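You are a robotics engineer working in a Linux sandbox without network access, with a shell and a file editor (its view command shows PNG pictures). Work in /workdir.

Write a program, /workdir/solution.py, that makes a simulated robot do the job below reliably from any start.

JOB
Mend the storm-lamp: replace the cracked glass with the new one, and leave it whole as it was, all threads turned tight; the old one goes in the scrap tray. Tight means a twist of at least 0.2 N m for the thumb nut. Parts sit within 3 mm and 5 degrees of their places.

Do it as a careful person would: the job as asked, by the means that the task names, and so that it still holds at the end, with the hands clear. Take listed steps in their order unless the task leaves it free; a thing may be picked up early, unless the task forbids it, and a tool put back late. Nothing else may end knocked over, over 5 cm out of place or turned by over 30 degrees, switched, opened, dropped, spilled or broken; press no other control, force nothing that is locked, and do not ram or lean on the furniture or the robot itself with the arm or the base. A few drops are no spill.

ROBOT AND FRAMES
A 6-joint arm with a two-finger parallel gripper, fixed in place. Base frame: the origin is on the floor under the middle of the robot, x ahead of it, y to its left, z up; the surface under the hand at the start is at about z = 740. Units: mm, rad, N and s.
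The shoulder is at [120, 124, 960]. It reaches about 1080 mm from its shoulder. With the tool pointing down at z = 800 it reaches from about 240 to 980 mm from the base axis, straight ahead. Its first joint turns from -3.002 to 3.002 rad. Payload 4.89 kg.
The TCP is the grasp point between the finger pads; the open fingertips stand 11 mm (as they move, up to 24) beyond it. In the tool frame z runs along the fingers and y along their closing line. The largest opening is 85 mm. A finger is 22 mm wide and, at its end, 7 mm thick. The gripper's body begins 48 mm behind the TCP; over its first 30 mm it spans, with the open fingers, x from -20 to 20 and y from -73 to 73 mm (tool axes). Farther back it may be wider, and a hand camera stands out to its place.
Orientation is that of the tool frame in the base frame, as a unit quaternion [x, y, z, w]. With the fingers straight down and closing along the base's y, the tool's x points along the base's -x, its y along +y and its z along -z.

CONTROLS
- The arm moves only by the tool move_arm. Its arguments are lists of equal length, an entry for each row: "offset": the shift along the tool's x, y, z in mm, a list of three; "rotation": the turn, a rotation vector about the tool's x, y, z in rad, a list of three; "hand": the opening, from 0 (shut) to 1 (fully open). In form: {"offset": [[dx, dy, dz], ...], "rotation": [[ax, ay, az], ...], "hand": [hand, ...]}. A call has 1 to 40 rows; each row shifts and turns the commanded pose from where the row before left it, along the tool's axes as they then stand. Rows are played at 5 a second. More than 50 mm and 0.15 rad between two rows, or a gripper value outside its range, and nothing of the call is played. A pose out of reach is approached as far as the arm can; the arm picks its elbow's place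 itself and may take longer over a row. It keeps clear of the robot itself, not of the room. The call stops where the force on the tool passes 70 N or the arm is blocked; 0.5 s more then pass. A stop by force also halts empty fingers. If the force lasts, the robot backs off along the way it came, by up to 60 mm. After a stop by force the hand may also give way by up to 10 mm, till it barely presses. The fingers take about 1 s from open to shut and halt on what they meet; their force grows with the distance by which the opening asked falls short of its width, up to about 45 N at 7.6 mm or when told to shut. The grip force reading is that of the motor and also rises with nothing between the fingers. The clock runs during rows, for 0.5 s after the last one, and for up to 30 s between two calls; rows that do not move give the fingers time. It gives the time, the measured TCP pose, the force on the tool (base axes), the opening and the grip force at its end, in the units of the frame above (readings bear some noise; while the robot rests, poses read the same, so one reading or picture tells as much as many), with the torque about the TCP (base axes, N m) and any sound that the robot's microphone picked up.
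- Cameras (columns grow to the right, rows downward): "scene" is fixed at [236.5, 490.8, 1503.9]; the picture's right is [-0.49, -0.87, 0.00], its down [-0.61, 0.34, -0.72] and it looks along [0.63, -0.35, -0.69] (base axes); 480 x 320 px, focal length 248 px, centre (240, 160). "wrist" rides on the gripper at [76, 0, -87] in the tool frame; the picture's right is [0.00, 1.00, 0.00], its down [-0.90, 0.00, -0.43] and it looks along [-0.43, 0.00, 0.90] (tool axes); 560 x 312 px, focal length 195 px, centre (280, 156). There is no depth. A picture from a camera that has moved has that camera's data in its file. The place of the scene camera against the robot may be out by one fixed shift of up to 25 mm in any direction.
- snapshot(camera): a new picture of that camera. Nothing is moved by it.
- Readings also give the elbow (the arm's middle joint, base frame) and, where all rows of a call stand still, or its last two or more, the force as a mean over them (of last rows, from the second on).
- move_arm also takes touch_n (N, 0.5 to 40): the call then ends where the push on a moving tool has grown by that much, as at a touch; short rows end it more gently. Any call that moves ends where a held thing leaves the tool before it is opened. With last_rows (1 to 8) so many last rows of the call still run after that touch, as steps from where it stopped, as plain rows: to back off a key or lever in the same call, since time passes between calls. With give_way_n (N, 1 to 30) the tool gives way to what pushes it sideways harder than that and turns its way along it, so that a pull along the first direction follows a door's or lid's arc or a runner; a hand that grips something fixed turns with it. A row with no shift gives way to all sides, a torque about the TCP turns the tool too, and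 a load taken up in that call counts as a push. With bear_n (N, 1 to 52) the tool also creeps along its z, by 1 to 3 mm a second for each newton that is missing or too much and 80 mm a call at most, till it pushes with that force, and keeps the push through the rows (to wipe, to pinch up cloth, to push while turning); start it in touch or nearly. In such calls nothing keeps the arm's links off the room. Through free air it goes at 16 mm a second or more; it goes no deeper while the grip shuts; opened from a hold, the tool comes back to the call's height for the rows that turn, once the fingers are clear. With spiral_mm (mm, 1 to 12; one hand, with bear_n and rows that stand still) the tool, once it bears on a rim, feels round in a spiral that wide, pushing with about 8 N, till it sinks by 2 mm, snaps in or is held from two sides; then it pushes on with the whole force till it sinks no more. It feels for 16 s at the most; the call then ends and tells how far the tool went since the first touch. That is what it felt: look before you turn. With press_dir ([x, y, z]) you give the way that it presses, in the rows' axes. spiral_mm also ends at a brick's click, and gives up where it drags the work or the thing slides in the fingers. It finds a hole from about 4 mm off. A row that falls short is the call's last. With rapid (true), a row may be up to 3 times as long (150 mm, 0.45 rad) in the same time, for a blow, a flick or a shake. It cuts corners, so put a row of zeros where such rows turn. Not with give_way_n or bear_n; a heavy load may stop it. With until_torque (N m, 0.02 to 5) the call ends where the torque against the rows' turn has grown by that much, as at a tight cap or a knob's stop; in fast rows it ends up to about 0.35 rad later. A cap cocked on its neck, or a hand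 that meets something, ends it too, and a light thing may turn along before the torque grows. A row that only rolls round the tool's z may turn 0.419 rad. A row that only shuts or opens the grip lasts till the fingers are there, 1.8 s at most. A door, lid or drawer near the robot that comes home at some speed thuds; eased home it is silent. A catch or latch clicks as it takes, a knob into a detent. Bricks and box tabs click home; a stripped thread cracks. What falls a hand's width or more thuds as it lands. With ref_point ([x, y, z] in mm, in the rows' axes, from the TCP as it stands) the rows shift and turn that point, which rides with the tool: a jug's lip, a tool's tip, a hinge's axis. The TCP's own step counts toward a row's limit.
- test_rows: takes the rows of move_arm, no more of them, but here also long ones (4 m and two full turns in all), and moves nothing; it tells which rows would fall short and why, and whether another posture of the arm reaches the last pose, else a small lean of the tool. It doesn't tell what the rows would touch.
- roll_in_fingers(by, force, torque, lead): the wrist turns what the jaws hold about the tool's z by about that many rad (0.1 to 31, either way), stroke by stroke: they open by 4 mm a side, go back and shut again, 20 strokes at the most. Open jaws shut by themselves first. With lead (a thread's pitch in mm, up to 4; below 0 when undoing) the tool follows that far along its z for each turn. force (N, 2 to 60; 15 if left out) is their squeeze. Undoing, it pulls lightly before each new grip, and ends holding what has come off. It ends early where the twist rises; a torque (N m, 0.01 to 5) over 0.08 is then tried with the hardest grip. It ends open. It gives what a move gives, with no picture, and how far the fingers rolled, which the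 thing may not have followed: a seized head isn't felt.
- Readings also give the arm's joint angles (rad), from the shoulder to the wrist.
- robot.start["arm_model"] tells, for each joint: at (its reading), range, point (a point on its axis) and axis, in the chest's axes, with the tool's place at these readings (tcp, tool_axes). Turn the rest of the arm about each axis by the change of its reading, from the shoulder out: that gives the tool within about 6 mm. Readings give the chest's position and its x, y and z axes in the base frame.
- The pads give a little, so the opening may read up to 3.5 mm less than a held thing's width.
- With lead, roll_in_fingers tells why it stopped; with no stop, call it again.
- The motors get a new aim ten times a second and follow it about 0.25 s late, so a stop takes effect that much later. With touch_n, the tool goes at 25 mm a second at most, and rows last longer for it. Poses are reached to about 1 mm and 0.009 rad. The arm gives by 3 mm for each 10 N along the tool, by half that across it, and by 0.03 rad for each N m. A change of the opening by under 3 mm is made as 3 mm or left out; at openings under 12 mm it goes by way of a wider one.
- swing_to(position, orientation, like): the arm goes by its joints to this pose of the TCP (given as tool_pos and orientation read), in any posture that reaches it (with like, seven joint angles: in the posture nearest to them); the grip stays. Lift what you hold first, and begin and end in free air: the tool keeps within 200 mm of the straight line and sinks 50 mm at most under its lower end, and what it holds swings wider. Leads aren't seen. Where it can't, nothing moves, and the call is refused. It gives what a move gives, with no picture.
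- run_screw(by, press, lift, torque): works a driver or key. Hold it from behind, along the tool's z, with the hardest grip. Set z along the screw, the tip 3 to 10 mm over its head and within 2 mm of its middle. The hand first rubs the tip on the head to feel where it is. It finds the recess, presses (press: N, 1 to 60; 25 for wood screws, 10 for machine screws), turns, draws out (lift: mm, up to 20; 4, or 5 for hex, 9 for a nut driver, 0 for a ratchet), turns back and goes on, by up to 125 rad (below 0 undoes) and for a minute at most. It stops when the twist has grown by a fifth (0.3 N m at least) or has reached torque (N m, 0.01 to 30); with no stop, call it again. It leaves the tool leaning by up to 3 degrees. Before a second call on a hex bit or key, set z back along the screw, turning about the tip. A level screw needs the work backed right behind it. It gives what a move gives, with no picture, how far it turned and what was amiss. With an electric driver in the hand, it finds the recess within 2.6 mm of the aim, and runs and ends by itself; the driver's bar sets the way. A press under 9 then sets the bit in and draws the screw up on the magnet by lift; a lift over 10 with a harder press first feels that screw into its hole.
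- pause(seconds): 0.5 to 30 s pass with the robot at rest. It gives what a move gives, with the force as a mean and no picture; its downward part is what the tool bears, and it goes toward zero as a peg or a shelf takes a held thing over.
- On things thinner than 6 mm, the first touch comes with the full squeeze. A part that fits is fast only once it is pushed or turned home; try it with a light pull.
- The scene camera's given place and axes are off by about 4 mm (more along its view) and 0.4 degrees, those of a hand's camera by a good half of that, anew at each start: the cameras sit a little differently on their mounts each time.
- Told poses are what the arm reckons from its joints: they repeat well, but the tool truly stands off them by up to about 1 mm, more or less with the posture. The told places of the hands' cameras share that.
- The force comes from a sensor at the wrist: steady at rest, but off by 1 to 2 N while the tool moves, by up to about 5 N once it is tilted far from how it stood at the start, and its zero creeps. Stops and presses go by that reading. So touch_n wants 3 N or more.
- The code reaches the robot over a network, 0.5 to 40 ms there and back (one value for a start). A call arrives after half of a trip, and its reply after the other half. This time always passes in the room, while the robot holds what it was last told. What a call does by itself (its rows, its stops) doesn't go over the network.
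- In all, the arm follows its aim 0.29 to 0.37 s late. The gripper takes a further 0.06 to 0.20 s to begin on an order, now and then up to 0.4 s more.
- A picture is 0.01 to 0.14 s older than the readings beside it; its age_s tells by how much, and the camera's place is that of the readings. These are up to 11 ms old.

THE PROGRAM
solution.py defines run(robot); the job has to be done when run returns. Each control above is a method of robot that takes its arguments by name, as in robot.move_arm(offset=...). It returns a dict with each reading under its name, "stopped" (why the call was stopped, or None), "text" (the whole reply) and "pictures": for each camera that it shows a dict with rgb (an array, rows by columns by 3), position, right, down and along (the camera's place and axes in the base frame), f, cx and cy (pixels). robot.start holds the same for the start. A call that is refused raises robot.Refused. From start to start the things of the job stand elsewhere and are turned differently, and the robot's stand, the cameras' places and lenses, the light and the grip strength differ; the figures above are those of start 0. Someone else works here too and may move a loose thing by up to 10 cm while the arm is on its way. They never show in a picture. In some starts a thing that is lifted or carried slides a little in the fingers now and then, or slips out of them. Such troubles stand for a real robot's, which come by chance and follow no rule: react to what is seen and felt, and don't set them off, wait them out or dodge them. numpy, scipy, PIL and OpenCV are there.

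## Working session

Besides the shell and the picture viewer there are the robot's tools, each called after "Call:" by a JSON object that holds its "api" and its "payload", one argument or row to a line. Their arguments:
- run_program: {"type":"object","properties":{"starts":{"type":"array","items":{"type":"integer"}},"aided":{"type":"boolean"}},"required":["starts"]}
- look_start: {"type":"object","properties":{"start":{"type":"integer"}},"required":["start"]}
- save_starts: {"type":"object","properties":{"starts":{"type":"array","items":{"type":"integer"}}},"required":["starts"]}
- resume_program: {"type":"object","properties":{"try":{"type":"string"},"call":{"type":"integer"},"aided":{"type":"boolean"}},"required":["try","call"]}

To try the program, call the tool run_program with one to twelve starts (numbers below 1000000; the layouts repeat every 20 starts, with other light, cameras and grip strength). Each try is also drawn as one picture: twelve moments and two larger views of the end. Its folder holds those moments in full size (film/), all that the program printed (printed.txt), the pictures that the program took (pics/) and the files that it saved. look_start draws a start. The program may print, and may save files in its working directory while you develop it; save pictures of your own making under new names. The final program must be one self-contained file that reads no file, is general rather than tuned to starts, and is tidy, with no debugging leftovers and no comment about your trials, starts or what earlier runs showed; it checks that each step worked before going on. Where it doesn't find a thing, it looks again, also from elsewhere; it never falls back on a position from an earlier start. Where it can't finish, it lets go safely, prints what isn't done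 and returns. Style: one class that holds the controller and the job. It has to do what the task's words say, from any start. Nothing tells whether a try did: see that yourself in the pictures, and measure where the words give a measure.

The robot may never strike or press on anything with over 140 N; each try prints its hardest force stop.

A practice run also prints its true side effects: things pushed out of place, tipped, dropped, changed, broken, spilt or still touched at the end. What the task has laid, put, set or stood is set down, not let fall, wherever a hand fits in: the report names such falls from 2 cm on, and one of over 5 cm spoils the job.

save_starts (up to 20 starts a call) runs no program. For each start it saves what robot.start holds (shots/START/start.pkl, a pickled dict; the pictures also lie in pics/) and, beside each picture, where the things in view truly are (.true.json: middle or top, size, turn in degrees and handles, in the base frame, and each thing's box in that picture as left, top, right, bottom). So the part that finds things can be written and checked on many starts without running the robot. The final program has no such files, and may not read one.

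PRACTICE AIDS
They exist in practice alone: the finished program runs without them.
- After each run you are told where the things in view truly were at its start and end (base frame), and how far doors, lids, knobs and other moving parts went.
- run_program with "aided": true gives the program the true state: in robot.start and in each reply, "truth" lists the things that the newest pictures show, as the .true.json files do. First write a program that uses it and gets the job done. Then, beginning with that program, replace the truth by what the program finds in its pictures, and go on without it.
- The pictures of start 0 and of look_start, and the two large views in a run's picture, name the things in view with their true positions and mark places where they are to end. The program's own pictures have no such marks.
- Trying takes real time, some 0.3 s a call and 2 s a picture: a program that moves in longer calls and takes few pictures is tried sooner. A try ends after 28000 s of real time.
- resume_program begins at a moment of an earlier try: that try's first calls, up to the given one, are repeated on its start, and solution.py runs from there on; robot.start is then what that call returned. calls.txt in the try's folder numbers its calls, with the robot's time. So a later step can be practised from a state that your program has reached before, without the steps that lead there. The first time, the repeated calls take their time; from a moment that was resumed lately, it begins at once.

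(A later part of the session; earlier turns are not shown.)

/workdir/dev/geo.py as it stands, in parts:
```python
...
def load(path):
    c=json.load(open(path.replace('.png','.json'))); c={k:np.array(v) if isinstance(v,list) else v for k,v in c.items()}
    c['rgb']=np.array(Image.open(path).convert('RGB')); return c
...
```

```bash
cd /workdir && cat src/b_vision.py
```

```text
# ------------------------------------------------------------------ pictures

CLEAR_EDGE = {"red": 0.12, "brass": 0.10, "tint": 0.008, "light": 0.014}
CLEAR_PATCH = {"red": 0.25, "brass": 0.20, "tint": 0.014}


def blurred(image, sigma):
    return cv2.GaussianBlur(image, (0, 0), sigma)


def grown(mask, pixels):
    disc = cv2.getStructuringElement(cv2.MORPH_ELLIPSE, (2 * pixels + 1, 2 * pixels + 1))
    return cv2.dilate(mask.astype(np.uint8), disc) > 0


def smooth_regions(rgb):
    """Labels of the picture's evenly coloured, roughly grey regions."""
    logs = np.log(blurred(rgb.astype(np.float32), 1.1) + 8)
    light = logs.mean(axis=2)
    detail = np.abs(light - blurred(light, 1.6))
    sharp = detail > max(0.016, 5 * np.median(detail))
    return ndimage.label(~grown(sharp | (np.ptp(logs, axis=2) > 0.4), 1))[0]


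def table_colour(rgb):
    """The colour of the largest smooth region that is neither black nor glaring."""
    regions = smooth_regions(rgb)
    regions[(rgb.mean(axis=2) < 60) | (rgb.mean(axis=2) > 215)] = 0
    sizes = np.bincount(regions.ravel())
    sizes[0] = 0
    return np.median(rgb[regions == sizes.argmax()], axis=0).astype(np.float32)


def read_picture(picture, grey):
    """A view: the camera's pose and, balanced on the table's grey, a map for each thing that the eye goes by."""
    rgb = picture["rgb"].astype(np.float32) / grey
    red, green, blue = np.moveaxis(blurred(rgb, 0.6), 2, 0)
    logs = np.log(blurred(rgb, 1.2) + 0.03)
    regions = smooth_regions(picture["rgb"])
    plain = (np.ptp(logs, axis=2) < 0.16) & (logs[..., 1] > -0.7) & (logs[..., 1] < 0.45)
    sizes = np.bincount(regions[plain], minlength=regions.max() + 1)
    sizes[0] = 0
    table = (sizes > 5000)[regions] & plain
    tint = logs @ np.float32([-0.7, 1.0, -0.3])
    usual = np.median(tint[table]) if table.any() else np.float32(0)
    around = ndimage.median_filter(np.where(table, blurred(tint, 3), usual)[4::8, 4::8], 17)
    tint = np.where(plain, np.clip(tint - cv2.resize(around, tint.shape[::-1]), -0.02, 0.07), np.float32(0))
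    cues = {"red": red - green - 0.4 * np.maximum(green - blue, 0), "brass": green - blue, "tint": tint,
            "light": np.log(blurred(rgb.mean(axis=2), 0.6) + 0.03)}
    told = pose_of(picture["position"], np.column_stack([picture[axis] for axis in ("right", "down", "along")]))
    return SimpleNamespace(told=told, camera=told, focal=picture["f"], centre=np.array([picture["cx"], picture["cy"]]),
                           cues=cues, table=table, hand=np.zeros(table.shape, bool))


def project(view, points):
    """Pixel positions and depths of points."""
    local = (points - view.camera[:3, 3]) @ view.camera[:3, :3]
    depth = np.maximum(local[..., 2], 5.0)
    return view.focal * local[..., :2] / depth[..., None] + view.centre - 0.5, depth


def point_at_height(view, pixel, height):
    ray = view.camera[:3, :3] @ np.append((np.asarray(pixel) + 0.5 - view.centre) / view.focal, 1)
    return view.camera[:3, 3] + ray * (height - view.camera[2, 3]) / min(ray[2], -0.05)


def sampled(image, pixels, outside=0):
    """A map's values at a 2-d array of pixel positions."""
    pixels = np.clip(pixels, -1e4, 1e4).astype(np.float32)
    return cv2.remap(image.astype(np.float32), pixels, None, cv2.INTER_LINEAR, borderValue=outside)


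def painted(view, placed):
    """For each pixel, the index of the (piece, pose) that is seen there, the list running from low to high."""
    labels = np.full(view.table.shape, -1, np.int16)
    for index, (part, pose) in enumerate(placed):
        pixels, depth = project(view, carried(pose, part.points))
        if depth.min() > 5 and np.abs(pixels).max() < 1e4:
            cv2.fillConvexPoly(labels, cv2.convexHull((pixels * 16).astype(np.int32)), index, cv2.LINE_8, 4)
    return labels


def covered(view, things):
    return painted(view, [(part, thing.pose) for thing in things for part in thing.pieces]) >= 0


# ------------------------------------------------------------------ fitting models to pictures

def outline(view, part, pose, spacing=2.5):
    """Points along a piece's outline (in its own frame), their pixels and the outward normals."""
    pixels, depth = project(view, carried(pose, part.points))
    if depth.min() <= 5:
        return np.zeros((0, 3)), np.zeros((0, 2)), np.zeros((0, 2))
    corners = cv2.convexHull(pixels.astype(np.float32), returnPoints=False)[:, 0]
    ahead = np.roll(corners, -1)
    sides = pixels[ahead] - pixels[corners]
    lengths = np.linalg.norm(sides, axis=1) + 1e-9
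    ends = np.cumsum(lengths)
    stations = np.arange(0, ends[-1], max(spacing, ends[-1] / 150))
    side = np.searchsorted(ends, stations, side="right")
    share = 1 - (ends[side] - stations) / lengths[side]
    points = part.points[corners[side]] + share[:, None] * (part.points[ahead[side]] - part.points[corners[side]])
    normals = np.c_[sides[side, 1], -sides[side, 0]] / lengths[side, None]
    return points, project(view, carried(pose, points))[0], normals


def cue_between(inner, outer):
    """The map that shows the border between two stuffs, and whether it falls (+1) or rises (-1) outwards."""
    if inner in ("rim", "mouth"):
        return ("light", 1 if inner == "rim" else -1) if outer != "hand" else None
    if inner == "glass":
        return ("tint", 1) if outer == "table" else None
    if {inner, outer} <= {"red", "brass", "steel", "hole", "table"}:
        for colour in ("brass", "red"):
            if (inner == colour) != (outer == colour):
                return colour, 1 if inner == colour else -1
    return None


def stacked(view, things):
    """(piece, pose, thing) for all that a view from above may show, from low to high."""
    placed = []
    for thing in things:
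        eye = carried(inverse(thing.pose), view.camera[:3, 3])
        for part in thing.pieces:
            if part.faces is not None:
                top = carried(thing.pose, part.points)[:, 2].max()
            if part.faces is not None or part.facing * (eye[2] - part.points[0, 2]) >= 0:
                placed.append((top, len(placed), (part, thing.pose, thing)))
    return [entry for _, _, entry in sorted(placed)]


def expected_edges(view, thing, others):
    """The parts of a thing's outline that ought to show in a view: (cue, sign, points, normals) for each."""
    placed = stacked(view, [thing] + others)
    labels = painted(view, [entry[:2] for entry in placed])
    labels[view.hand] = len(placed)
    labels = np.pad(labels[2:-2, 2:-2], 2, constant_values=len(placed))
    stuffs = [entry[0].stuff for entry in placed] + ["hand", "table"]
    own = np.array([entry[2] is thing for entry in placed] + [False, False])

    def label_at(pixels):
        columns, rows = np.clip(np.rint(pixels), 0, np.array(labels.shape[::-1]) - 1).astype(int).T
        return labels[rows, columns]

    edges = []
    for index, (part, pose, _) in enumerate(placed):
        if not own[index] or part.stuff == "vague":
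            continue
        points, pixels, normals = outline(view, part, pose)
        inner, outer = label_at(pixels - 1.2 * normals), label_at(pixels + 2.5 * normals)
        see_through = part.stuff in ("glass", "rim", "mouth")
        shown = own[inner] if see_through else (inner == index) & (outer < index)
        for label in np.unique(outer[shown]):
            cue = cue_between(part.stuff, stuffs[label])
            if cue:
                chosen = shown & (outer == label)
                edges.append((*cue, points[chosen], normals[chosen]))
    return edges


def find_edges(view, cue, sign, pixels, normals, reach):
    """How far along each normal the edge lies, and how clear it is (1 and more: clear)."""
    steps = np.arange(-reach - 2, reach + 2.25, 0.5)
    line = pixels[:, None] + steps[:, None] * normals[:, None]
    across = normals[:, None, ::-1] * (1, -1)
    profile = sum(sampled(view.cues[cue], line + aside * across) for aside in (-1, 0, 1)) / 3
    response, offsets = sign * (profile[:, :-4] - profile[:, 4:]) / CLEAR_EDGE[cue], steps[2:-2]
    peaked = (response[:, 2:-2] >= response[:, 1:-3]) & (response[:, 2:-2] >= response[:, 3:-1])
    merit = np.sqrt(np.maximum(response[:, 2:-2], 0)) * peaked * np.exp(-0.5 * (offsets[2:-2] / reach) ** 2)
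    best, rows = merit.argmax(axis=1) + 2, np.arange(len(pixels))
    before, peak, after = (response[rows, best + k] for k in (-2, 0, 2))
    between = np.clip((after - before) / np.maximum(2 * (2 * peak - before - after), 1e-6), -0.5, 0.5)
    return offsets[best] + between, peak * (merit.max(axis=1) > 0)


def edge_equations(view, thing, edges, reach):
    """Misfits of the outline, their weights, and their slopes for a shift and turn of the thing and of the camera."""
    misfits, weights, slopes = [np.zeros(0)], [np.zeros(0)], [np.zeros((0, 12))]
    axes, place = view.camera[:3, :3], view.camera[:3, 3]
    for cue, sign, points, normals in edges:
        points = carried(thing.pose, points)
        pixels, depth = project(view, points)
        misfit, clarity = find_edges(view, cue, sign, pixels, normals, reach)
        local = (points - place) @ axes
        pull = view.focal / depth[:, None] * np.c_[normals, -(normals * local[:, :2]).sum(axis=1) / depth]
        push = pull @ axes.T
        slopes.append(np.c_[push, np.cross(points - middle_of(thing), push), -pull, -np.cross(local, pull)])
        misfits.append(misfit)
        weights.append(np.clip(2 * clarity - 1, 0, 1) * (0.4 if cue == "tint" else 1.0))
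    return np.concatenate(misfits), np.concatenate(weights), np.concatenate(slopes)


def fit(thing, views, others, slack, reaches=(10, 6, 4, 3, 2, 2), camera_slack=None):
    """Move a thing until its outline lies on the views' edges; returns the share of the outline that does.

    slack says how far it may stray along and about x, y and z. With camera_slack, the camera's seat on the
    hand is corrected too.
    """
    stiffness = 1 / np.square(np.r_[slack, camera_slack if camera_slack else [1e-6] * 6] + 1e-6)
    strayed = np.zeros(12)
    for reach in reaches:
        parts = [edge_equations(view, thing, expected_edges(view, thing, others), reach) for view in views]
        misfit, weight, slope = (np.concatenate(column) for column in zip(*parts))
        step = np.zeros(12)
        for width in (0.6, 0.4, 0.25, 0.25):
            trust = weight / (1 + ((misfit - slope @ step) / (width * reach)) ** 2) ** 2
            step = np.linalg.solve((slope.T * trust) @ slope + np.diag(stiffness),
                                   slope.T @ (trust * misfit) - stiffness * strayed)
        strayed += step
        thing.pose = shifted(turned(thing.pose, spin(*step[3:6]), middle_of(thing)), step[:3])
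        if camera_slack:
            for view in views:
                view.camera = view.camera @ pose_of(step[6:9], spin(*step[9:]))
    matched = (weight > 0.2) & (np.abs(misfit - slope @ step) < 1.0)
    return matched.sum() / max(len(matched), 25)


# ------------------------------------------------------------------ maps of the table

CELL = 5.0
MAP_X, MAP_Y = np.meshgrid(np.arange(0, 1250, CELL), np.arange(-900, 1200, CELL), indexing="ij")


def plan_view(views, value_of, height, hidden_by=()):
    """The mean over the views of a picture map, laid on a level plane; 0 where no view reaches."""
    total, count = np.zeros(MAP_X.shape), np.zeros(MAP_X.shape)
    for view in views:
        pixels = project(view, np.dstack([MAP_X, MAP_Y, np.full(MAP_X.shape, height)]))[0]
        seen = sampled(~grown(view.hand | covered(view, hidden_by), 4), pixels)
        total += seen * sampled(value_of(view), pixels)
        count += seen
    return total / np.maximum(count, 1)


def bareness(view):
    return np.where(view.table, 1.0, -1.0)


def matched_by(plan, shape):
    """The mean of a plan view under a shape, given as a test of x and y, for each place of the shape."""
    steps = np.arange(-160, 161, CELL)
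    inside = shape(*np.meshgrid(steps, steps, indexing="ij"))
    return cv2.filter2D(plan, -1, inside / inside.sum(), borderType=cv2.BORDER_CONSTANT)


def best_place(score):
    best = np.unravel_index(score.argmax(), score.shape)
    return score[best], np.array([MAP_X[best], MAP_Y[best], 0.0])


def spot_lamp(views, table):
    """A rough pose of the base, a wide red disc with bare table around it, or None."""
    red = plan_view(views, lambda view: view.cues["red"] > CLEAR_PATCH["red"], table + 30)
    bare = plan_view(views, lambda view: view.table, table)
    score, place = best_place(matched_by(red, lambda x, y: np.hypot(x, y) < 75)
                              * np.sqrt(matched_by(bare, lambda x, y: abs(np.hypot(x, y) - 115) < 20).clip(0)))
    return pose_of(place + table * UP) if score > 0.35 else None


def spot_tray(views, table, hidden_by):
    """The pose of the tray, an oblong that isn't table with bare table around it, or None."""
    bare, found = plan_view(views, bareness, table + 15, hidden_by), []
    for yaw in np.arange(0, np.pi, 0.1):
        def beyond(x, y):
            return np.maximum(abs(x * np.cos(yaw) + y * np.sin(yaw)) - 65, abs(y * np.cos(yaw) - x * np.sin(yaw)) - 75)
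        score = (matched_by(bare, lambda x, y: abs(beyond(x, y) - 22) < 14)
                 - matched_by(bare, lambda x, y: abs(beyond(x, y) + 7) < 15))
        found.append((*best_place(score), yaw))
    score, place, yaw = max(found, key=lambda entry: entry[0])
    return pose_of(place + table * UP, spin(z=yaw)) if score > 1.0 else None


def room_map(views, table, things):
    """For each cell, how far inside the open table top it lies; below 0 beyond its edge or under a strange thing."""
    bare = plan_view(views, bareness, table, things) > 0.1
    for thing in things:
        bare |= np.hypot(MAP_X - thing.pose[0, 3], MAP_Y - thing.pose[1, 3]) < thing.radius + 45
    bare |= ~ndimage.binary_opening(~bare, iterations=2, border_value=1)
    return CELL * (ndimage.distance_transform_edt(bare) - ndimage.distance_transform_edt(~bare))


def room_at(room, points):
    cells = (np.atleast_2d(points)[:, :2] - (MAP_X[0, 0], MAP_Y[0, 0])) / CELL
    return ndimage.map_coordinates(room, cells.T, order=1, mode="nearest")
```

```bash
cd /workdir && cat dev/lib.py dev/vt.py dev/base.py dev/shots.py dev/dims.py
```

```text
import glob,sys
src=''.join(open(f).read()+'\n' for f in sorted(glob.glob('/workdir/src/[a-c]_*.py')))
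exec(compile(src,'lib','exec'))
import sys,cv2,time; sys.path.insert(0,'/workdir/dev')
from shots import *
from lib import *
np.set_printoptions(precision=2,suppress=True,linewidth=170)
MOUNT=pose_of([75.75,0,-87.5],np.column_stack([[0,1,0],[-0.9027,0,-0.4303],[-0.4303,0,0.9027]]))
def mkview(s,grey,fix=np.eye(4)):
    v=read_picture(s[2]['pictures']['wrist'],grey); v.rgb=s[2]['pictures']['wrist']['rgb']; v.camera=v.told@fix
    v.tool=v.told@inverse(MOUNT); v.truth=s[2].get('truth'); v.opening=s[1]['opening']
    v.hand=grown(painted(v,[(p,v.tool) for p in finger_pieces(v.opening)])>=0,1)
    return v
def thing(pieces,pose,h): return SimpleNamespace(pieces=pieces,pose=pose,height=h)
def draw(v,t,others,k=3,pad=15,crop=True):
    im=cv2.resize(v.rgb,None,fx=k,fy=k,interpolation=cv2.INTER_CUBIC); al=[]
    for cue,sign,pts,n in expected_edges(v,t,others):
        px=project(v,carried(t.pose,pts))[0]; m,c=find_edges(v,cue,sign,px,n,2); al.append(px)
        for p,nn,mm,cc in zip(px,n,m,c):
            ok=cc>0.75 and abs(mm)<1
            cv2.circle(im,tuple(((p+.5)*k*16-8).astype(int)),12,(0,255,0) if ok else (0,0,255),-1,cv2.LINE_AA,4)
    if crop and al:
        al=np.vstack(al); a=np.maximum((al.min(0)-pad)*k,0).astype(int); b=((al.max(0)+pad)*k).astype(int); im=im[a[1]:b[1],a[0]:b[0]]
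    return im
def tr(views,name): return [t for v in views for t in v.truth if t['name']==name]
import numpy as np, pickle
from scipy.spatial.transform import Rotation as Rot
DOWN = np.array([[-1.,0,0],[0,1,0],[0,0,-1]])
Z=[0,0,0]
def down(yaw=0., pitch=0.):
    return Rot.from_euler('z', yaw).as_matrix() @ Rot.from_euler('y', pitch).as_matrix() @ DOWN
class Arm:
    def __init__(s, robot, hand=None):
        s.robot=robot; s.take(robot.start); s.hand=min(1,s.r['opening']/85) if hand is None else hand; s.shots=[]; s.ap=s.p.copy(); s.aR=s.R.copy()
    def take(s, r):
        s.r=r; s.p=np.array(r['tool_pos'],float); s.R=Rot.from_quat(r['orientation']).as_matrix(); return r
    def raw(a,off,rot,tag='',hand=None,**kw):
        hand=[a.hand]*len(off) if hand is None else hand
        a.hand=hand[-1]
        r=a.take(a.robot.move_arm(offset=off,rotation=rot,hand=hand,**kw))
        for o,w in zip(off,rot):
            a.ap=a.ap+a.aR@np.array(o,float); a.aR=a.aR@Rot.from_rotvec(w).as_matrix()
        if r['stopped'] or 'bear_n' in kw: a.ap=a.p.copy(); a.aR=a.R.copy()
        if tag: print(tag,r['clock'],r['tool_pos'],'j',r['joint angles'][-1],'F',r.get('mean force',r['ft_force']),'T',r['wrist_torque'],'o',r['opening'],r['grip_force'],(r['stopped'] or '')[:90],r.get('sound',''))
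        for k in r:
            if k not in KEYS and not k.startswith('stopped'): print('   extra',k,r[k])
        return r
    def go(s,p,R=None,hand=None,step=45,ang=0.14,rest=0,tag='',**kw):
        R=s.aR if R is None else R
        if hand is not None: s.hand=hand
        rv=Rot.from_matrix(s.aR.T@R).as_rotvec(); d=np.array(p,float)-s.ap
        n=int(max(1,np.ceil(np.linalg.norm(d)/step),np.ceil(np.linalg.norm(rv)/ang)))
        off=[];Rk=s.aR
        for i in range(n):
            off.append((Rk.T@d/n).tolist()); Rk=Rk@Rot.from_rotvec(rv/n).as_matrix()
        return s.raw(off+[Z]*rest,[(rv/n).tolist()]*n+[Z]*rest,tag,**kw)
    def fine(s,p,R,tag=''):
        s.go(p,R,rest=1)
        for i in range(3):
            if np.linalg.norm(s.p-p)<0.45: break
            s.ap=s.p.copy(); s.aR=s.R.copy(); s.go(p,R,rest=1)
        s.ap=np.array(p,float)
        if tag: print(tag,s.p)
    def grip(s,mm,tag=''): return s.raw([Z],[Z],tag,hand=[mm/85])
    def snap(s,cam='wrist',tag=''):
        r=s.robot.snapshot(camera=cam); s.shots.append((tag,s.r,r)); pickle.dump(s.shots,open('shots.pkl','wb')); return r['pictures'][cam]
    def tr(a,*names):
        a.snap()
        print('      T',[(t['name'][-5:],t.get('centre',t.get('top')),t['yaw'],t.get('tilt')) for t in a.shots[-1][2]['truth'] if any(n in t['name'] for n in names)])
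    def view(s,target,dist,yaw,pitch):
        R=down(yaw,pitch)
        cam=np.array(target)-dist*(R@np.array([-0.43,0,0.903]))
        return cam-R@np.array([76,0,-87.]),R
    def roll(a,ang,dz=0,tag='',**kw):
        n=int(np.ceil(abs(ang)/0.41))
        return a.raw([[0,0,dz/n]]*n,[[0,0,ang/n]]*n,tag,**kw)
    def j(a): return a.r['joint angles'][-1]
KEYS=['stopped', 'text', 'clock', 'tool_pos', 'orientation', 'ft_force', 'mean force', 'wrist_torque', 'opening', 'grip_force', 'joint angles', 'elbow', "joints allow a turn about the tool's z of", 'chest position', 'chest axes', 'truth', 'pictures']
import pickle,glob,numpy as np
from PIL import Image, ImageDraw
def runs(pat): return sorted(glob.glob('/workdir/runs/'+pat))
def shots(d): return pickle.load(open(d+'/shots.pkl','rb'))
def sheet(ims,out,cols,scale=1,labels=None):
    ims=[Image.fromarray(np.ascontiguousarray(i)) for i in ims]
    ims=[i.resize((int(i.width*scale),int(i.height*scale)),Image.BICUBIC) for i in ims]
    w=max(i.width for i in ims);h=max(i.height for i in ims)
    M=Image.new('RGB',(w*cols,h*((len(ims)+cols-1)//cols)))
    for k,i in enumerate(ims):
        if labels: ImageDraw.Draw(i).text((3,3),str(labels[k]),fill=(255,255,0))
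        M.paste(i,((k%cols)*w,(k//cols)*h))
    M.save(out)
import sys; sys.path.insert(0,'/workdir/dev')
from vt import *
def flat(stuff,*prof,x=0.,z=0.):
    sides = 48 if prof[0][0]>20 else 24
    a=np.arange(sides)*2*np.pi/sides
    return SimpleNamespace(stuff=stuff,points=np.vstack([np.c_[x+r*np.cos(a),r*np.sin(a),np.full(sides,h+z)] for r,h in prof]))
def box(stuff,X,Y,z0,z1): return SimpleNamespace(stuff=stuff,points=np.array([(x,y,z) for x in(-X,X) for y in (-Y,Y) for z in (z0,z1)]))
P0=dict(fr=78,fz=6,br=75,bz=30,tr=67,rr=33,rz=48,ft=5.5,nr=13.4,nz0=152,nz1=162,bore=3,dr=36,dz0=139,dz1=144,ax=71,ay=11,cr=22,cz0=175,cz1=177.5,chr=19,rod=60)
def model(p):
    m=[flat('red',(p['fr'],0),(p['fr'],p['fz'])),flat('red',(p['br'],6),(p['br'],p['bz']),(p['tr'],40)),flat('brass',(p['rr'],40),(p['rr'],p['rz'])),flat('vague',(30,49.5)),flat('vague',(28.5,48),(28.5,138.5))]
    for s in(-1,1):
        x=s*p['rod']
        m+=[flat('steel',(p['ft'],40),(p['ft'],44),x=x),flat('vague',(3,44),(3,137),x=x),flat('vague',(7,137),(7,141),x=x),flat('vague',(7,144),(7,152),x=x),flat('brass',(p['nr'],p['nz0']),(p['nr'],p['nz1']),x=x),flat('hole',(p['bore'],p['nz1']+.01),x=x)]
    m+=[flat('red',(p['dr'],p['dz0']),(p['dr'],p['dz1']),(19,150)),box('red',p['ax'],p['ay'],141,144),flat('red',(p['chr'],150),(p['chr'],175)),flat('red',(p['cr'],p['cz0']),(p['cr'],p['cz1']),(3,184))]
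    return m
def collect(v,T,others=[]):
    out=[]
    for k,part in enumerate(T.pieces):
        pass
    for cue,sign,pts,n in expected_edges(v,T,others):
        px=project(v,carried(T.pose,pts))[0]; m,c=find_edges(v,cue,sign,px,n,3)
        ok=c>1
        for p,nn,q,mm in zip(pts[ok],n[ok],px[ok],m[ok]): out.append((p,nn,q+mm*nn,mm))
    return out
D=[]
for r in runs('010_*'):
    S=shots(r); grey=table_colour(S[0][2]['pictures']['wrist']['rgb'])
    V=[mkview(s,grey) for s in S]; c=tr(V,'storm-lamp base')[0]['centre']
    T=thing(model(P0),pose_of([c[0],c[1],740],spin(z=np.pi/2)),156); D.append((r,V[1:],T))
p=dict(P0); names=list(p)
from scipy.spatial import cKDTree
for it in range(5):
    A=[];b=[];RR=[]
    for r,V,T in D:
        T.pieces=model(p); q=fit(T,V,[],[20,20,1,0,0,0.3],(6,4,3,2) if it==0 else (3,2),[5,5,5,.02,.02,.02])
        allp=np.vstack([x.points for x in T.pieces]); dP=[]
        for nme in names:
            p2=dict(p); p2[nme]+=0.1; dP.append((np.vstack([x.points for x in model(p2)])-allp)/0.1)
        dP=np.array(dP); tree=cKDTree(allp); rows=[];res=[]
        for v in V:
            E=expected_edges(v,T,[]); m,w,J=edge_equations(v,T,E,3)
            if not len(m): continue
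            pts=np.vstack([e[2] for e in E]); n=np.vstack([e[3] for e in E]); idx=tree.query(pts)[1]
            Js=np.einsum('knj,nj->nk',dP[:,idx]@T.pose[:3,:3].T,J[:,:3])
            u=(project(v,carried(T.pose,pts))[0]-v.centre+.5); rad=(u*n).sum(1)
            lens=np.c_[rad*0.01,rad*(u**2).sum(1)/v.focal**2*0.01]
            w=np.sqrt(w/(1+(m/0.7)**2)**2)
            rows.append(np.c_[J[:,[0,1,5,6,7,8,9,10,11]],Js,lens]*w[:,None]); res.append(m*w)
        rows=np.vstack(rows);res=np.concatenate(res); loc=rows[:,:9]
        if it==4:
            sol=np.linalg.lstsq(np.c_[loc,rows[:,-2:]],res,rcond=None)[0]
            fix=inverse(V[0].told)@V[0].camera
            print(r[-7:],'q %.2f'%q,'lens %',sol[-2:],'fix',fix[:3,3],Rotation.from_matrix(fix[:3,:3]).as_rotvec()*1000,T.pose[:3,3])
        Q=np.linalg.qr(loc)[0]; A.append(rows[:,9:-2]-Q@(Q.T@rows[:,9:-2])); b.append(res-Q@(Q.T@res))
    A=np.vstack(A);b=np.concatenate(b); H=A.T@A+np.eye(len(names))*30
    st=np.linalg.solve(H,A.T@b)
    for nme,s in zip(names,st): p[nme]+=s
    print(it,np.std(b).round(3),{k:round(float(x),2) for k,x in p.items()})
r,V,T=D[1]; sheet([draw(v,T,[]) for v in V[:9]],'/tmp/m.png',3,0.85)
```

```bash
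cd /workdir && cat solution.py && cat shots/0/pics/*wrist.true.json | head -c 3000; ls runs; cat runs/006_start0/printed.txt | head -80
```

```text
import numpy as np, pickle
from scipy.spatial.transform import Rotation as Rot
DOWN = np.array([[-1.,0,0],[0,1,0],[0,0,-1]])
Z=[0,0,0]
def down(yaw=0., pitch=0.):
    return Rot.from_euler('z', yaw).as_matrix() @ Rot.from_euler('y', pitch).as_matrix() @ DOWN
class Arm:
    def __init__(s, robot, hand=None):
        s.robot=robot; s.take(robot.start); s.hand=min(1,s.r['opening']/85) if hand is None else hand; s.shots=[]; s.ap=s.p.copy(); s.aR=s.R.copy()
    def take(s, r):
        s.r=r; s.p=np.array(r['tool_pos'],float); s.R=Rot.from_quat(r['orientation']).as_matrix(); return r
    def raw(a,off,rot,tag='',hand=None,**kw):
        hand=[a.hand]*len(off) if hand is None else hand
        a.hand=hand[-1]
        r=a.take(a.robot.move_arm(offset=off,rotation=rot,hand=hand,**kw))
        for o,w in zip(off,rot):
            a.ap=a.ap+a.aR@np.array(o,float); a.aR=a.aR@Rot.from_rotvec(w).as_matrix()
        if r['stopped'] or 'bear_n' in kw: a.ap=a.p.copy(); a.aR=a.R.copy()
        if tag: print(tag,r['clock'],r['tool_pos'],'j',r['joint angles'][-1],'F',r.get('mean force',r['ft_force']),'T',r['wrist_torque'],'o',r['opening'],r['grip_force'],(r['stopped'] or '')[:90],r.get('sound',''))
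        for k in r:
            if k not in KEYS and not k.startswith('stopped'): print('   extra',k,r[k])
        return r
    def go(s,p,R=None,hand=None,step=45,ang=0.14,rest=0,tag='',**kw):
        R=s.aR if R is None else R
        if hand is not None: s.hand=hand
        rv=Rot.from_matrix(s.aR.T@R).as_rotvec(); d=np.array(p,float)-s.ap
        n=int(max(1,np.ceil(np.linalg.norm(d)/step),np.ceil(np.linalg.norm(rv)/ang)))
        off=[];Rk=s.aR
        for i in range(n):
            off.append((Rk.T@d/n).tolist()); Rk=Rk@Rot.from_rotvec(rv/n).as_matrix()
        return s.raw(off+[Z]*rest,[(rv/n).tolist()]*n+[Z]*rest,tag,**kw)
    def fine(s,p,R,tag=''):
        s.go(p,R,rest=1)
        for i in range(3):
            if np.linalg.norm(s.p-p)<0.45: break
            s.ap=s.p.copy(); s.aR=s.R.copy(); s.go(p,R,rest=1)
        s.ap=np.array(p,float)
        if tag: print(tag,s.p)
    def grip(s,mm,tag=''): return s.raw([Z],[Z],tag,hand=[mm/85])
    def snap(s,cam='wrist',tag=''):
        r=s.robot.snapshot(camera=cam); s.shots.append((tag,s.r,r)); pickle.dump(s.shots,open('shots.pkl','wb')); return r['pictures'][cam]
    def tr(a,*names):
        a.snap()
        print('      T',[(t['name'][-5:],t.get('centre',t.get('top')),t['yaw'],t.get('tilt')) for t in a.shots[-1][2]['truth'] if any(n in t['name'] for n in names)])
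    def view(s,target,dist,yaw,pitch):
        R=down(yaw,pitch)
        cam=np.array(target)-dist*(R@np.array([-0.43,0,0.903]))
        return cam-R@np.array([76,0,-87.]),R
    def roll(a,ang,dz=0,tag='',**kw):
        n=int(np.ceil(abs(ang)/0.41))
        return a.raw([[0,0,dz/n]]*n,[[0,0,ang/n]]*n,tag,**kw)
    def j(a): return a.r['joint angles'][-1]
KEYS=['stopped', 'text', 'clock', 'tool_pos', 'orientation', 'ft_force', 'mean force', 'wrist_torque', 'opening', 'grip_force', 'joint angles', 'elbow', "joints allow a turn about the tool's z of", 'chest position', 'chest axes', 'truth', 'pictures']
def V(xy,z): return np.array([xy[0],xy[1],z],float)
def T(a,n): return [t for t in a.r['truth'] if n in t['name']]
def camat(a,c,yaw,pitch,tag):
    R=down(yaw,pitch); a.ap=a.p.copy(); a.aR=a.R.copy(); a.go(np.array(c)-R@np.array([76,0,-87.]),R,rest=1); a.snap(tag=tag)
def run(robot):
    a=Arm(robot)
    L=np.array(T(a,'hood')[0]['centre'][:2]); G=np.array(T(a,'new')[0]['centre'][:2]); Y=np.array(T(a,'tray')[0].get('top',T(a,'tray')[0].get('centre'))[:2])
    a.go(V(a.p,max(a.p[2],1100)))
    camat(a,[600,250,1290],0,0.25,'high')
    for dy in (-230,230,0): camat(a,V(L+[-30,dy],1210),0,0.25,'survey')
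    a.go(V(L,1030),down(),rest=1); a.snap(tag='cal')
    a.go(V(L,965),down(),rest=1); a.snap(tag='cal')
    for yaw in (2.0,-2.0):
        a.roll(np.arctan2(-a.aR[1,0],-a.aR[0,0])-yaw); a.raw([Z],[Z]); a.snap(tag='cal')
    a.roll(np.arctan2(-a.aR[1,0],-a.aR[0,0]))
    camat(a,V(L,1060),0,0.4,'cal')
    camat(a,V(Y+[-20,0],1100),0,0.25,'tray')
    camat(a,V(G+[-20,0],1100),0,0.25,'glass')
    a.go(V(G,960),down(),rest=1); a.snap(tag='glass')
{"time_s": 0.0, "things": [{"name": "new glass", "centre": [668.0, -60.0, 790.0], "size": [56.0, 55.0, 100.0], "yaw": -167.0, "tilt": 0, "foot_top_z": [740.0, 840.0], "box": [280, 142, 310, 188]}, {"name": "storm-lamp hood", "centre": [650.0, 210.0, 899.0], "size": [142.0, 72.0, 51.0], "yaw": -90.0, "tilt": 0, "foot_top_z": [873.0, 924.0], "box": [416, 160, 508, 205]}, {"name": "thumb nut", "centre": [650.0, 270.0, 893.0], "size": [27.0, 27.0, 18.0], "yaw": -90.0, "tilt": 0, "foot_top_z": [884.0, 902.0], "box": [494, 176, 520, 194]}, {"name": "thumb nut", "centre": [650.0, 150.0, 893.0], "size": [27.0, 27.0, 18.0], "yaw": -90.0, "tilt": 0, "foot_top_z": [884.0, 902.0], "box": [420, 176, 442, 194]}, {"name": "cracked glass", "centre": [650.0, 210.0, 830.0], "size": [56.0, 55.0, 100.0], "yaw": -90.0, "tilt": 0, "foot_top_z": [780.0, 880.0], "box": [409, 143, 463, 174]}, {"name": "scrap tray", "top": [671.0, 494.0, 744.0], "size": [124.0, 144.0], "yaw": -60.0}, {"name": "leaflet", "centre": [880.0, -124.0, 873.0], "size": [420.0, 193.0, 265.0], "yaw": -99.0, "tilt": 0, "foot_top_z": [740.0, 1005.0], "box": [173, 185, 365, 312]}, {"name": "storm-lamp base", "centre": [650.0, 210.0, 818.0], "size": [156.0, 156.0, 156.0], "yaw": -90.0, "tilt": 0, "foot_top_z": [740.0, 896.0], "box": [376, 114, 489, 182]}]}002_start0
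003_start0
004_start0
005_start0
006_start0
007_start0
008_start0
009_start0
010_start1
010_start11
010_start13
010_start14
010_start15
010_start17
010_start19
010_start3
010_start4
010_start5
010_start7
010_start9
glass 251.5 [667.4, -59.8, 825.8] j -0.326 F [0.62, -0.42, 0.08] T [0.05, 0.1, 0.01] o 55.9 43.3  
      T [('glass', [668.0, -60.0, 824.0], -167.0, 0)]
      T [('glass', [650.0, 210.0, 859.0], -77.0, 0)]
set 266.4 [649.5, 210.1, 866.0] j -1.443 F [0.3, 0.0, 0.9] T [0.02, 0.09, 0.02] o 55.9 42.6 stopped in row 18: the force on the tool changed by as much as was asked; the commanded po 
      T [('glass', [650.0, 210.0, 830.0], -77.0, 0)]
hood 281.5 [481.0, 429.7, 783.4] j -0.92 F [0.35, -0.34, 0.52] T [0.06, 0.08, 0.01] o 43.7 43.9  
      T [(' hood', [650.0, 210.0, 927.0], -90.0, 1)]
set 293.5 [650.3, 210.1, 916.4] j -1.445 F [0.4, -0.2, 0.9] T [0.03, 0.12, 0.03] o 43.7 43.9 stopped in row 22: the force on the tool changed by as much as was asked; the commanded po 
      T [(' hood', [651.0, 210.0, 899.0], -90.0, 1)]
      T [(' hood', [650.0, 210.0, 899.0], -90.0, 0)]
nut 306.8 [481.5, 130.3, 768.5] j -0.01 F [-0.42, 0.1, 0.64] T [0.02, -0.05, 0.01] o 26.9 44.7  
      T [('b nut', [480.0, 290.0, 749.0], -136.0, 0), ('b nut', [650.0, 151.0, 911.0], -129.0, 1)]
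set 318.1 [649.7, 149.8, 918.4] j -2.85 F [-0.8, -1.0, 0.3] T [0.08, -0.01, 0.02] o 26.4 44.7 stopped in row 10: the force on the tool changed by as much as was asked; the commanded po 
      T [('b nut', [480.0, 290.0, 749.0], -136.0, 0), ('b nut', [650.0, 150.0, 899.0], 36.0, 0)]
turn 321.6 [649.7, 149.7, 917.4] j 2.85 F [-1.5, -2.2, 1.0] T [-0.13, 0.03, 0.03] o 26.4 44.8  
      T [('b nut', [480.0, 290.0, 749.0], -136.0, 0), ('b nut', [650.0, 150.0, 898.0], 68.0, 0)]
turn 331.4 [649.9, 149.6, 916.6] j 2.859 F [-1.6, -2.8, 3.7] T [-0.12, 0.12, 0.02] o 26.9 44.7  
      T [('b nut', [480.0, 290.0, 749.0], -136.0, 0), ('b nut', [650.0, 150.0, 897.0], 101.0, 0)]
turn 341.4 [650.0, 149.5, 914.5] j 2.857 F [-1.7, -2.8, 0.1] T [-0.01, 0.06, 0.03] o 26.9 44.8  
turn 351.5 [649.9, 149.5, 913.3] j 2.855 F [-2.0, -2.9, 2.2] T [-0.01, 0.07, 0.04] o 26.9 45.2  
turn 361.8 [650.2, 149.8, 912.0] j 2.854 F [-2.2, -3.2, 3.3] T [-0.13, 0.13, 0.03] o 26.9 45.3  
turn 371.9 [650.1, 149.8, 910.5] j 2.854 F [-2.6, -3.6, 0.6] T [0.07, 0.01, 0.02] o 26.9 44.7  
turn 381.3 [649.8, 150.0, 909.5] j 0.843 F [-0.6, 0.3, 0.3] T [-0.01, -0.08, -0.1] o 25.9 44.4 stopped in row 11: the torque grew by the amount asked; the commanded pose is now the meas 
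      T [('b nut', [480.0, 290.0, 749.0], -136.0, 0), ('b nut', [650.0, 150.0, 893.0], 28.0, 0)]
tight 382.6 [649.8, 150.0, 909.5] j 0.867 F [-0.08, -0.11, 0.59] T [-0.07, 0.06, 0.1] o 25.9 45.3  
tight 383.9 [649.8, 150.1, 909.5] j 0.909 F [0.2, -0.04, 0.53] T [0.01, 0.1, 0.1] o 25.9 44.8  
tight 385.2 [649.9, 150.1, 909.5] j 0.948 F [0.33, -0.22, 0.74] T [-0.05, -0.01, 0.11] o 25.9 44.4  
tight 386.4 [649.9, 150.1, 909.5] j 0.99 F [0.19, -0.46, 0.84] T [0.01, -0.02, 0.13] o 25.9 44.3  
tight 387.7 [649.9, 150.1, 909.5] j 1.03 F [0.23, -0.51, 0.39] T [-0.01, 0.18, 0.2] o 25.9 44.7  
tight 389.0 [649.9, 150.1, 909.5] j 1.065 F [0.21, -0.65, 0.24] T [0.05, 0.11, 0.2] o 25.9 45.2  
tight 390.3 [649.9, 150.1, 909.5] j 1.105 F [0.07, 0.02, 0.6] T [-0.04, 0.11, 0.25] o 25.9 44.8  
tight 391.6 [649.9, 150.2, 909.5] j 1.143 F [-0.05, -0.15, 0.54] T [0.02, 0.19, 0.22] o 25.9 44.2  
tight 392.9 [649.9, 150.2, 909.5] j 1.182 F [-0.4, -0.32, 0.23] T [0.01, -0.2, 0.27] o 25.9 45.1  
tight 394.1 [649.9, 150.2, 909.4] j 1.22 F [-0.08, -0.59, 0.62] T [0.04, -0.09, 0.32] o 25.9 45.0  
tight 395.4 [649.8, 150.2, 909.4] j 1.26 F [0.05, -0.29, 0.72] T [-0.01, -0.17, 0.31] o 26.4 45.2  
tight 396.7 [649.7, 150.2, 909.4] j 1.3 F [-0.07, -0.21, 0.66] T [-0.01, -0.16, 0.42] o 26.4 44.7  
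hold 398.0 [649.6, 150.2, 909.4] j 1.306 F [-0.53, -0.39, 1.13] T [0.03, -0.06, 0.17] o 26.4 45.0  
open 399.3 [650.6, 149.7, 909.4] j 1.312 F [-0.21, 0.03, 0.22] T [-0.03, 0.03, 0.0] o 40.1 0.0  
      T [(' hood', [650.0, 210.0, 899.0], -90.0, 0), ('b nut', [480.0, 290.0, 749.0], -136.0, 0), ('b nut', [650.0, 150.0, 893.0], 5.0, 0), (' base', [650.0, 210.0, 818.0], -90.0, 0)]
nut 410.0 [480.0, 290.3, 768.1] j 0.339 F [0.28, -0.19, 0.74] T [0.02, 0.04, 0.01] o 0.0 26.8  
      T [('b nut', [489.0, 372.0, 749.0], -134.0, 0), ('b nut', [650.0, 150.0, 893.0], 5.0, 0)]
set 421.3 [650.1, 270.2, 919.6] j -2.848 F [0.2, -0.1, 0.8] T [0.01, 0.01, 0.01] o 0.0 27.0 stopped in row 11: the force on the tool changed by as much as was asked; the commanded po 
      T [('b nut', [489.0, 372.0, 749.0], -134.0, 0), ('b nut', [650.0, 150.0, 893.0], 5.0, 0)]
turn 424.9 [650.5, 270.0, 919.6] j 2.857 F [0.5, -0.5, 5.4] T [0.01, 0.04, 0.01] o 0.0 34.5  
      T [('b nut', [489.0, 372.0, 749.0], -134.0, 0), ('b nut', [650.0, 150.0, 893.0], 5.0, 0)]
turn 433.4 [650.5, 270.1, 919.6] j -1.913 F [-0.1, -0.2, 1.2] T [0.04, -0.06, 0.0] o 0.0 36.2 stopped in row 3: the held thing left the tool; the commanded pose is now the measured one 
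      T [('b nut', [489.0, 372.0, 749.0], -134.0, 0), ('b nut', [650.0, 150.0, 893.0], 5.0, 0)]
tight 434.7 [650.4, 270.2, 919.6] j -1.876 F [-0.04, 0.01, 0.02] T [-0.02, 0.01, 0.01] o 0.0 36.0  
tight 436.0 [650.4, 270.2, 919.6] j -1.838 F [-0.01, -0.31, 0.45] T [0.05, 0.01, 0.0] o 0.0 35.6  
tight 437.3 [650.3, 270.2, 919.6] j -1.794 F [-0.04, -0.24, 0.04] T [0.03, 0.01, -0.01] o 0.0 35.8  
tight 438.6 [650.3, 270.2, 919.6] j -1.758 F [-0.05, -0.23, 0.2] T [0.07, 0.01, 0.01] o 0.0 35.6  
tight 439.9 [650.3, 270.2, 919.6] j -1.719 F [0.33, -0.56, 0.09] T [0.09, 0.05, 0.0] o 0.0 35.8  
tight 441.1 [650.3, 270.2, 919.6] j -1.674 F [0.07, -0.03, 0.27] T [0.02, 0.01, -0.01] o 0.0 35.9  
tight 442.4 [650.3, 270.2, 919.6] j -1.639 F [-0.17, -0.55, -0.02] T [0.08, -0.01, 0.0] o 0.0 36.2  
tight 443.7 [650.3, 270.2, 919.6] j -1.599 F [-0.18, -0.1, 0.09] T [0.0, -0.02, 0.0] o 0.0 36.1  
tight 445.0 [650.3, 270.2, 919.7] j -1.555 F [0.06, -0.04, 0.24] T [-0.01, 0.02, -0.01] o 0.0 36.1  
tight 446.3 [650.2, 270.2, 919.7] j -1.518 F [-0.12, -0.28, 0.15] T [0.04, -0.02, -0.01] o 0.0 36.2  
tight 447.6 [650.2, 270.2, 919.7] j -1.48 F [-0.31, -0.22, -0.07] T [0.02, -0.02, 0.0] o 0.0 36.1  
tight 448.8 [650.2, 270.2, 919.7] j -1.433 F [0.11, -0.55, -0.12] T [0.12, 0.09, -0.01] o 0.0 36.4  
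hold 450.1 [650.2, 270.2, 919.7] j -1.435 F [0.17, -0.68, -0.05] T [0.1, 0.05, -0.01] o 0.0 36.0  
open 451.8 [650.2, 270.2, 919.7] j -1.435 F [0.02, -0.63, -0.05] T [0.09, 0.04, 0.0] o 40.1 0.0  
      T [(' hood', [650.0, 210.0, 899.0], -90.0, 0), ('b nut', [489.0, 372.0, 749.0], -134.0, 0), ('b nut', [650.0, 150.0, 893.0], 5.0, 0), (' base', [650.0, 210.0, 818.0], -90.0, 0)]
```

View /workdir/start0/pics/000_scene.png

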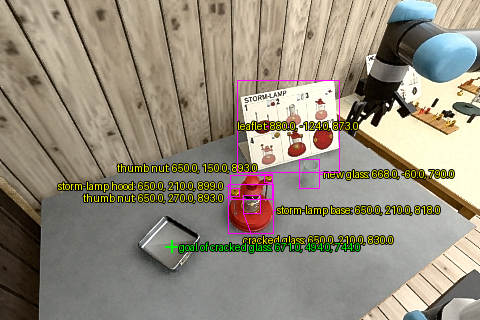

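View /workdir/start0/pics/000_wrist.png

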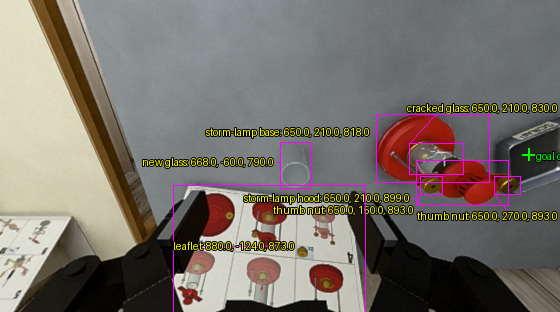

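```bash
cd /workdir && python -c "
import pickle,numpy as np
for k in range(0,20,3):
    s=pickle.load(open(f'shots/{k}/start.pkl','rb'))
    print(k,s['chest position'],s['chest axes'][0],s['tool_pos'],s['joint angles'],s[\"joints allow a turn about the tool's z of\"] if \"joints allow a turn about the tool's z of\" in s else None)
print(s['arm_model']); print(s.keys())
p=s['pictures']['wrist']; print({k:v for k,v in p.items() if k!='rgb'})
"; ls runs/008_start0 runs/010_start1; cat runs/008_start0/calls.txt | head -5; cat runs/005_start0/printed.txt | head -30 | cut -c1-200
```

```text
0 [-0.0, 0.1, 960.1] [1.0, 0.0004, 0.0] [553.0, -89.9, 1072.4] [-0.45, -0.005, 0.0, 1.758, 1.751, 1.571, -0.452] None
3 [0.1, 0.1, 959.9] [1.0, 0.0004, 0.0] [550.7, -102.8, 1164.2] [-0.478, -0.019, 0.0, 1.536, 1.517, 1.571, -0.478] None
6 [0.0, 0.0, 960.0] [1.0, 0.0, 0.0] [437.0, 348.3, 1064.2] [0.482, 0.026, 0.0, 1.745, 1.773, 1.571, 0.48] None
9 [-0.0, -0.1, 960.1] [1.0, 0.0, 0.0] [211.6, 479.9, 1110.1] [0.995, -0.014, 0.0, 1.669, 1.655, 1.571, 0.995] None
12 [0.1, 0.1, 959.9] [1.0, 0.0, 0.0] [209.4, 393.7, 1162.4] [0.885, -0.218, 0.0, 1.712, 1.496, 1.571, 0.885] None
15 [0.1, 0.0, 960.1] [1.0, 0.0004, 0.0] [552.6, -96.7, 1087.4] [-0.464, -0.01, 0.0, 1.724, 1.714, 1.571, -0.466] None
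18 [-0.1, -0.0, 959.9] [1.0, 0.0004, 0.0] [553.8, 84.1, 1092.8] [-0.103, -0.014, 0.0, 1.714, 1.7, 1.571, -0.103] None
{'at': [-0.10228, -0.01414, 0.0, 1.71339, 1.69943, 1.57149, -0.10228], 'range': [[-2.96706, 2.96706], [-1.65806, 1.95477], [0.0, 0.0], [0.03491, 2.86234], [-1.15192, 4.76475], [-2.96706, 2.96706], [-3.05433, 3.05433]], 'point': [[60.0, 0.0, 0.0], [74.1, 137.3, 0.0], [74.1, 137.3, 0.0], [54.8, 7.6, 425.0], [441.5, -32.1, 374.7], [454.5, 94.2, 374.7], [553.9, 84.0, 274.8]], 'axis': [[0.0, 0.0, 1.0], [0.102, 0.9948, 0.0], [0.0, 0.0, 0.0], [0.102, 0.9948, 0.0], [-0.102, -0.9948, 0.0], [-0.9948, 0.102, -0.0002], [0.0001, -0.0007, -1.0]], 'slides': [False, False, False, False, False, False, False], 'tcp': [554.0, 83.9, 132.7], 'tool_axes': [[-1.0, 0.0, -0.0001], [0.0, 1.0, -0.0007], [0.0001, -0.0007, -1.0]]}
dict_keys(['stopped', 'text', 'clock', 'tool_pos', 'orientation', 'ft_force', 'wrist_torque', 'opening', 'grip_force', 'joint angles', 'elbow', 'chest position', 'chest axes', 'pictures', 'arm_model'])
{'position': array([ 478.2,   84.4, 1180.4]), 'right': array([-1.4e-03,  1.0e+00, -5.0e-04]), 'down': array([0.9029, 0.0014, 0.4299]), 'along': array([ 4.299e-01,  1.000e-04, -9.029e-01]), 'f': 195.1, 'cx': 280.0, 'cy': 156.0, 'age_s': 0.122}
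runs/008_start0:
calls.txt
film
film.png
pics
printed.txt
shots.pkl
solution.py

runs/010_start1:
calls.txt
film
film.png
pics
printed.txt
shots.pkl
solution.py
1 2.0 s move_arm
2 3.3 s move_arm
3 5.4 s move_arm
4 6.9 s move_arm
5 10.4 s move_arm
undo 10.4 [650.3, 149.7, 912.9] j -2.852 F [-0.2, 0.3, -0.1] T [0.0, -0.05, -0.02] o 26.4 44.7  
undo 19.9 [650.1, 149.7, 913.6] j -2.852 F [-0.1, 0.1, -0.8] T [0.04, -0.01, -0.04] o 26.4 45.3  
undo 29.8 [650.1, 149.7, 915.6] j -2.845 F [0.6, 0.3, 0.3] T [0.01, 0.03, -0.04] o 26.9 44.5  
undo 40.2 [650.2, 149.5, 916.5] j -2.85 F [0.3, -0.4, -2.8] T [0.05, 0.0, -0.01] o 26.9 44.9  
undo 50.7 [650.1, 150.0, 918.4] j -2.85 F [-0.2, 0.1, 0.3] T [-0.02, -0.04, -0.04] o 26.9 44.2  
undo 60.5 [649.8, 149.9, 920.2] j -2.847 F [0.0, -0.3, -0.1] T [0.05, 0.0, -0.04] o 26.9 44.7  
undo 70.2 [649.9, 149.7, 921.4] j -2.85 F [0.0, -0.5, -0.6] T [0.07, 0.03, -0.02] o 26.9 45.1  
lift 71.9 [650.1, 149.8, 936.2] j -2.85 F [-0.2, -0.1, -1.2] T [0.02, -0.03, 0.0] o 26.9 45.1  
      T [('b nut', [650.0, 270.0, 893.0], -90.0, 0), ('b nut', [650.0, 150.0, 914.0], 37.0, 0)]
set 81.0 [480.5, 130.1, 770.9] j -0.012 F [-0.1, 0.7, 0.5] T [-0.09, -0.01, 0.0] o 26.9 45.2 stopped in row 12: the force on the tool changed by as much as was asked; the commanded po 
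      T [('b nut', [650.0, 270.0, 893.0], -90.0, 0), ('b nut', [481.0, 130.0, 749.0], -128.0, 0)]
undo 95.3 [650.0, 269.7, 913.0] j -2.843 F [0.1, 0.3, 0.2] T [0.01, -0.03, -0.03] o 26.9 44.6  
undo 106.0 [650.0, 269.6, 913.8] j -2.852 F [-0.1, -0.1, -2.9] T [0.0, -0.01, 0.02] o 26.9 45.2  
undo 116.7 [650.2, 269.9, 915.6] j -2.845 F [-0.2, 0.0, 0.3] T [0.03, -0.05, -0.03] o 26.9 45.3  
undo 127.3 [649.7, 269.9, 916.8] j -2.843 F [-0.1, -0.3, -3.1] T [0.06, -0.02, 0.0] o 26.4 44.6  
undo 137.9 [649.9, 269.7, 918.6] j -2.847 F [0.1, 0.3, 0.1] T [-0.05, 0.0, -0.02] o 25.9 45.0  
undo 147.5 [649.7, 269.9, 919.6] j -2.843 F [0.0, 0.0, -1.0] T [-0.02, 0.05, -0.04] o 25.9 45.3  
undo 157.1 [649.7, 269.9, 921.1] j -2.847 F [-0.1, 0.2, 0.0] T [-0.04, 0.03, 0.0] o 26.4 44.9  
lift 158.8 [650.1, 270.0, 936.5] j -2.847 F [0.0, 0.0, -0.7] T [0.0, 0.02, 0.0] o 26.4 44.6  
      T [('b nut', [650.0, 270.0, 915.0], 36.0, 0), ('b nut', [481.0, 130.0, 749.0], -128.0, 0)]
set 167.7 [479.6, 290.0, 772.9] j 0.339 F [0.5, 0.1, 0.6] T [0.0, 0.07, 0.0] o 25.9 44.8 stopped in row 11: the force on the tool changed by as much as was asked; the commanded po 
      T [('b nut', [480.0, 290.0, 749.0], -136.0, 0), ('b nut', [481.0, 130.0, 749.0], -128.0, 0)]
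hood 181.5 [649.9, 210.3, 917.4] j -1.447 F [0.33, -0.86, 0.43] T [0.12, 0.07, 0.0] o 43.7 44.2  
lift 184.2 [650.2, 210.2, 946.9] j -1.447 F [0.1, -0.1, -1.0] T [0.0, 0.03, 0.01] o 43.7 43.6  
      T [('glass', [668.0, -60.0, 790.0], -167.0, 0), (' hood', [650.0, 210.0, 928.0], -90.0, 0), ('glass', [650.0, 210.0, 830.0], -90.0, 0)]
set 192.5 [480.9, 429.5, 783.6] j -1.002 F [0.2, -0.1, 0.2] T [0.02, 0.01, 0.02] o 43.2 43.2 stopped in row 10: the force on the tool changed by as much as was asked; the commanded po 
      T [(' hood', [481.0, 430.0, 765.0], -95.0, 0)]
glass 215.9 [651.1, 209.9, 868.5] j -1.454 F [-0.18, -0.51, 0.39] T [0.07, 0.0, 0.0] o 54.5 17.9  
lift 219.4 [650.0, 210.3, 909.1] j -1.454 F [0.2, -0.4, -1.1] T [0.04, 0.05, 0.0] o 54.7 17.0  
      T [('glass', [668.0, -60.0, 790.0], -167.0, 0), ('glass', [650.0, 210.0, 856.0], -90.0, 0), (' base', [650.0, 210.0, 818.0], -90.0, 0)]
```

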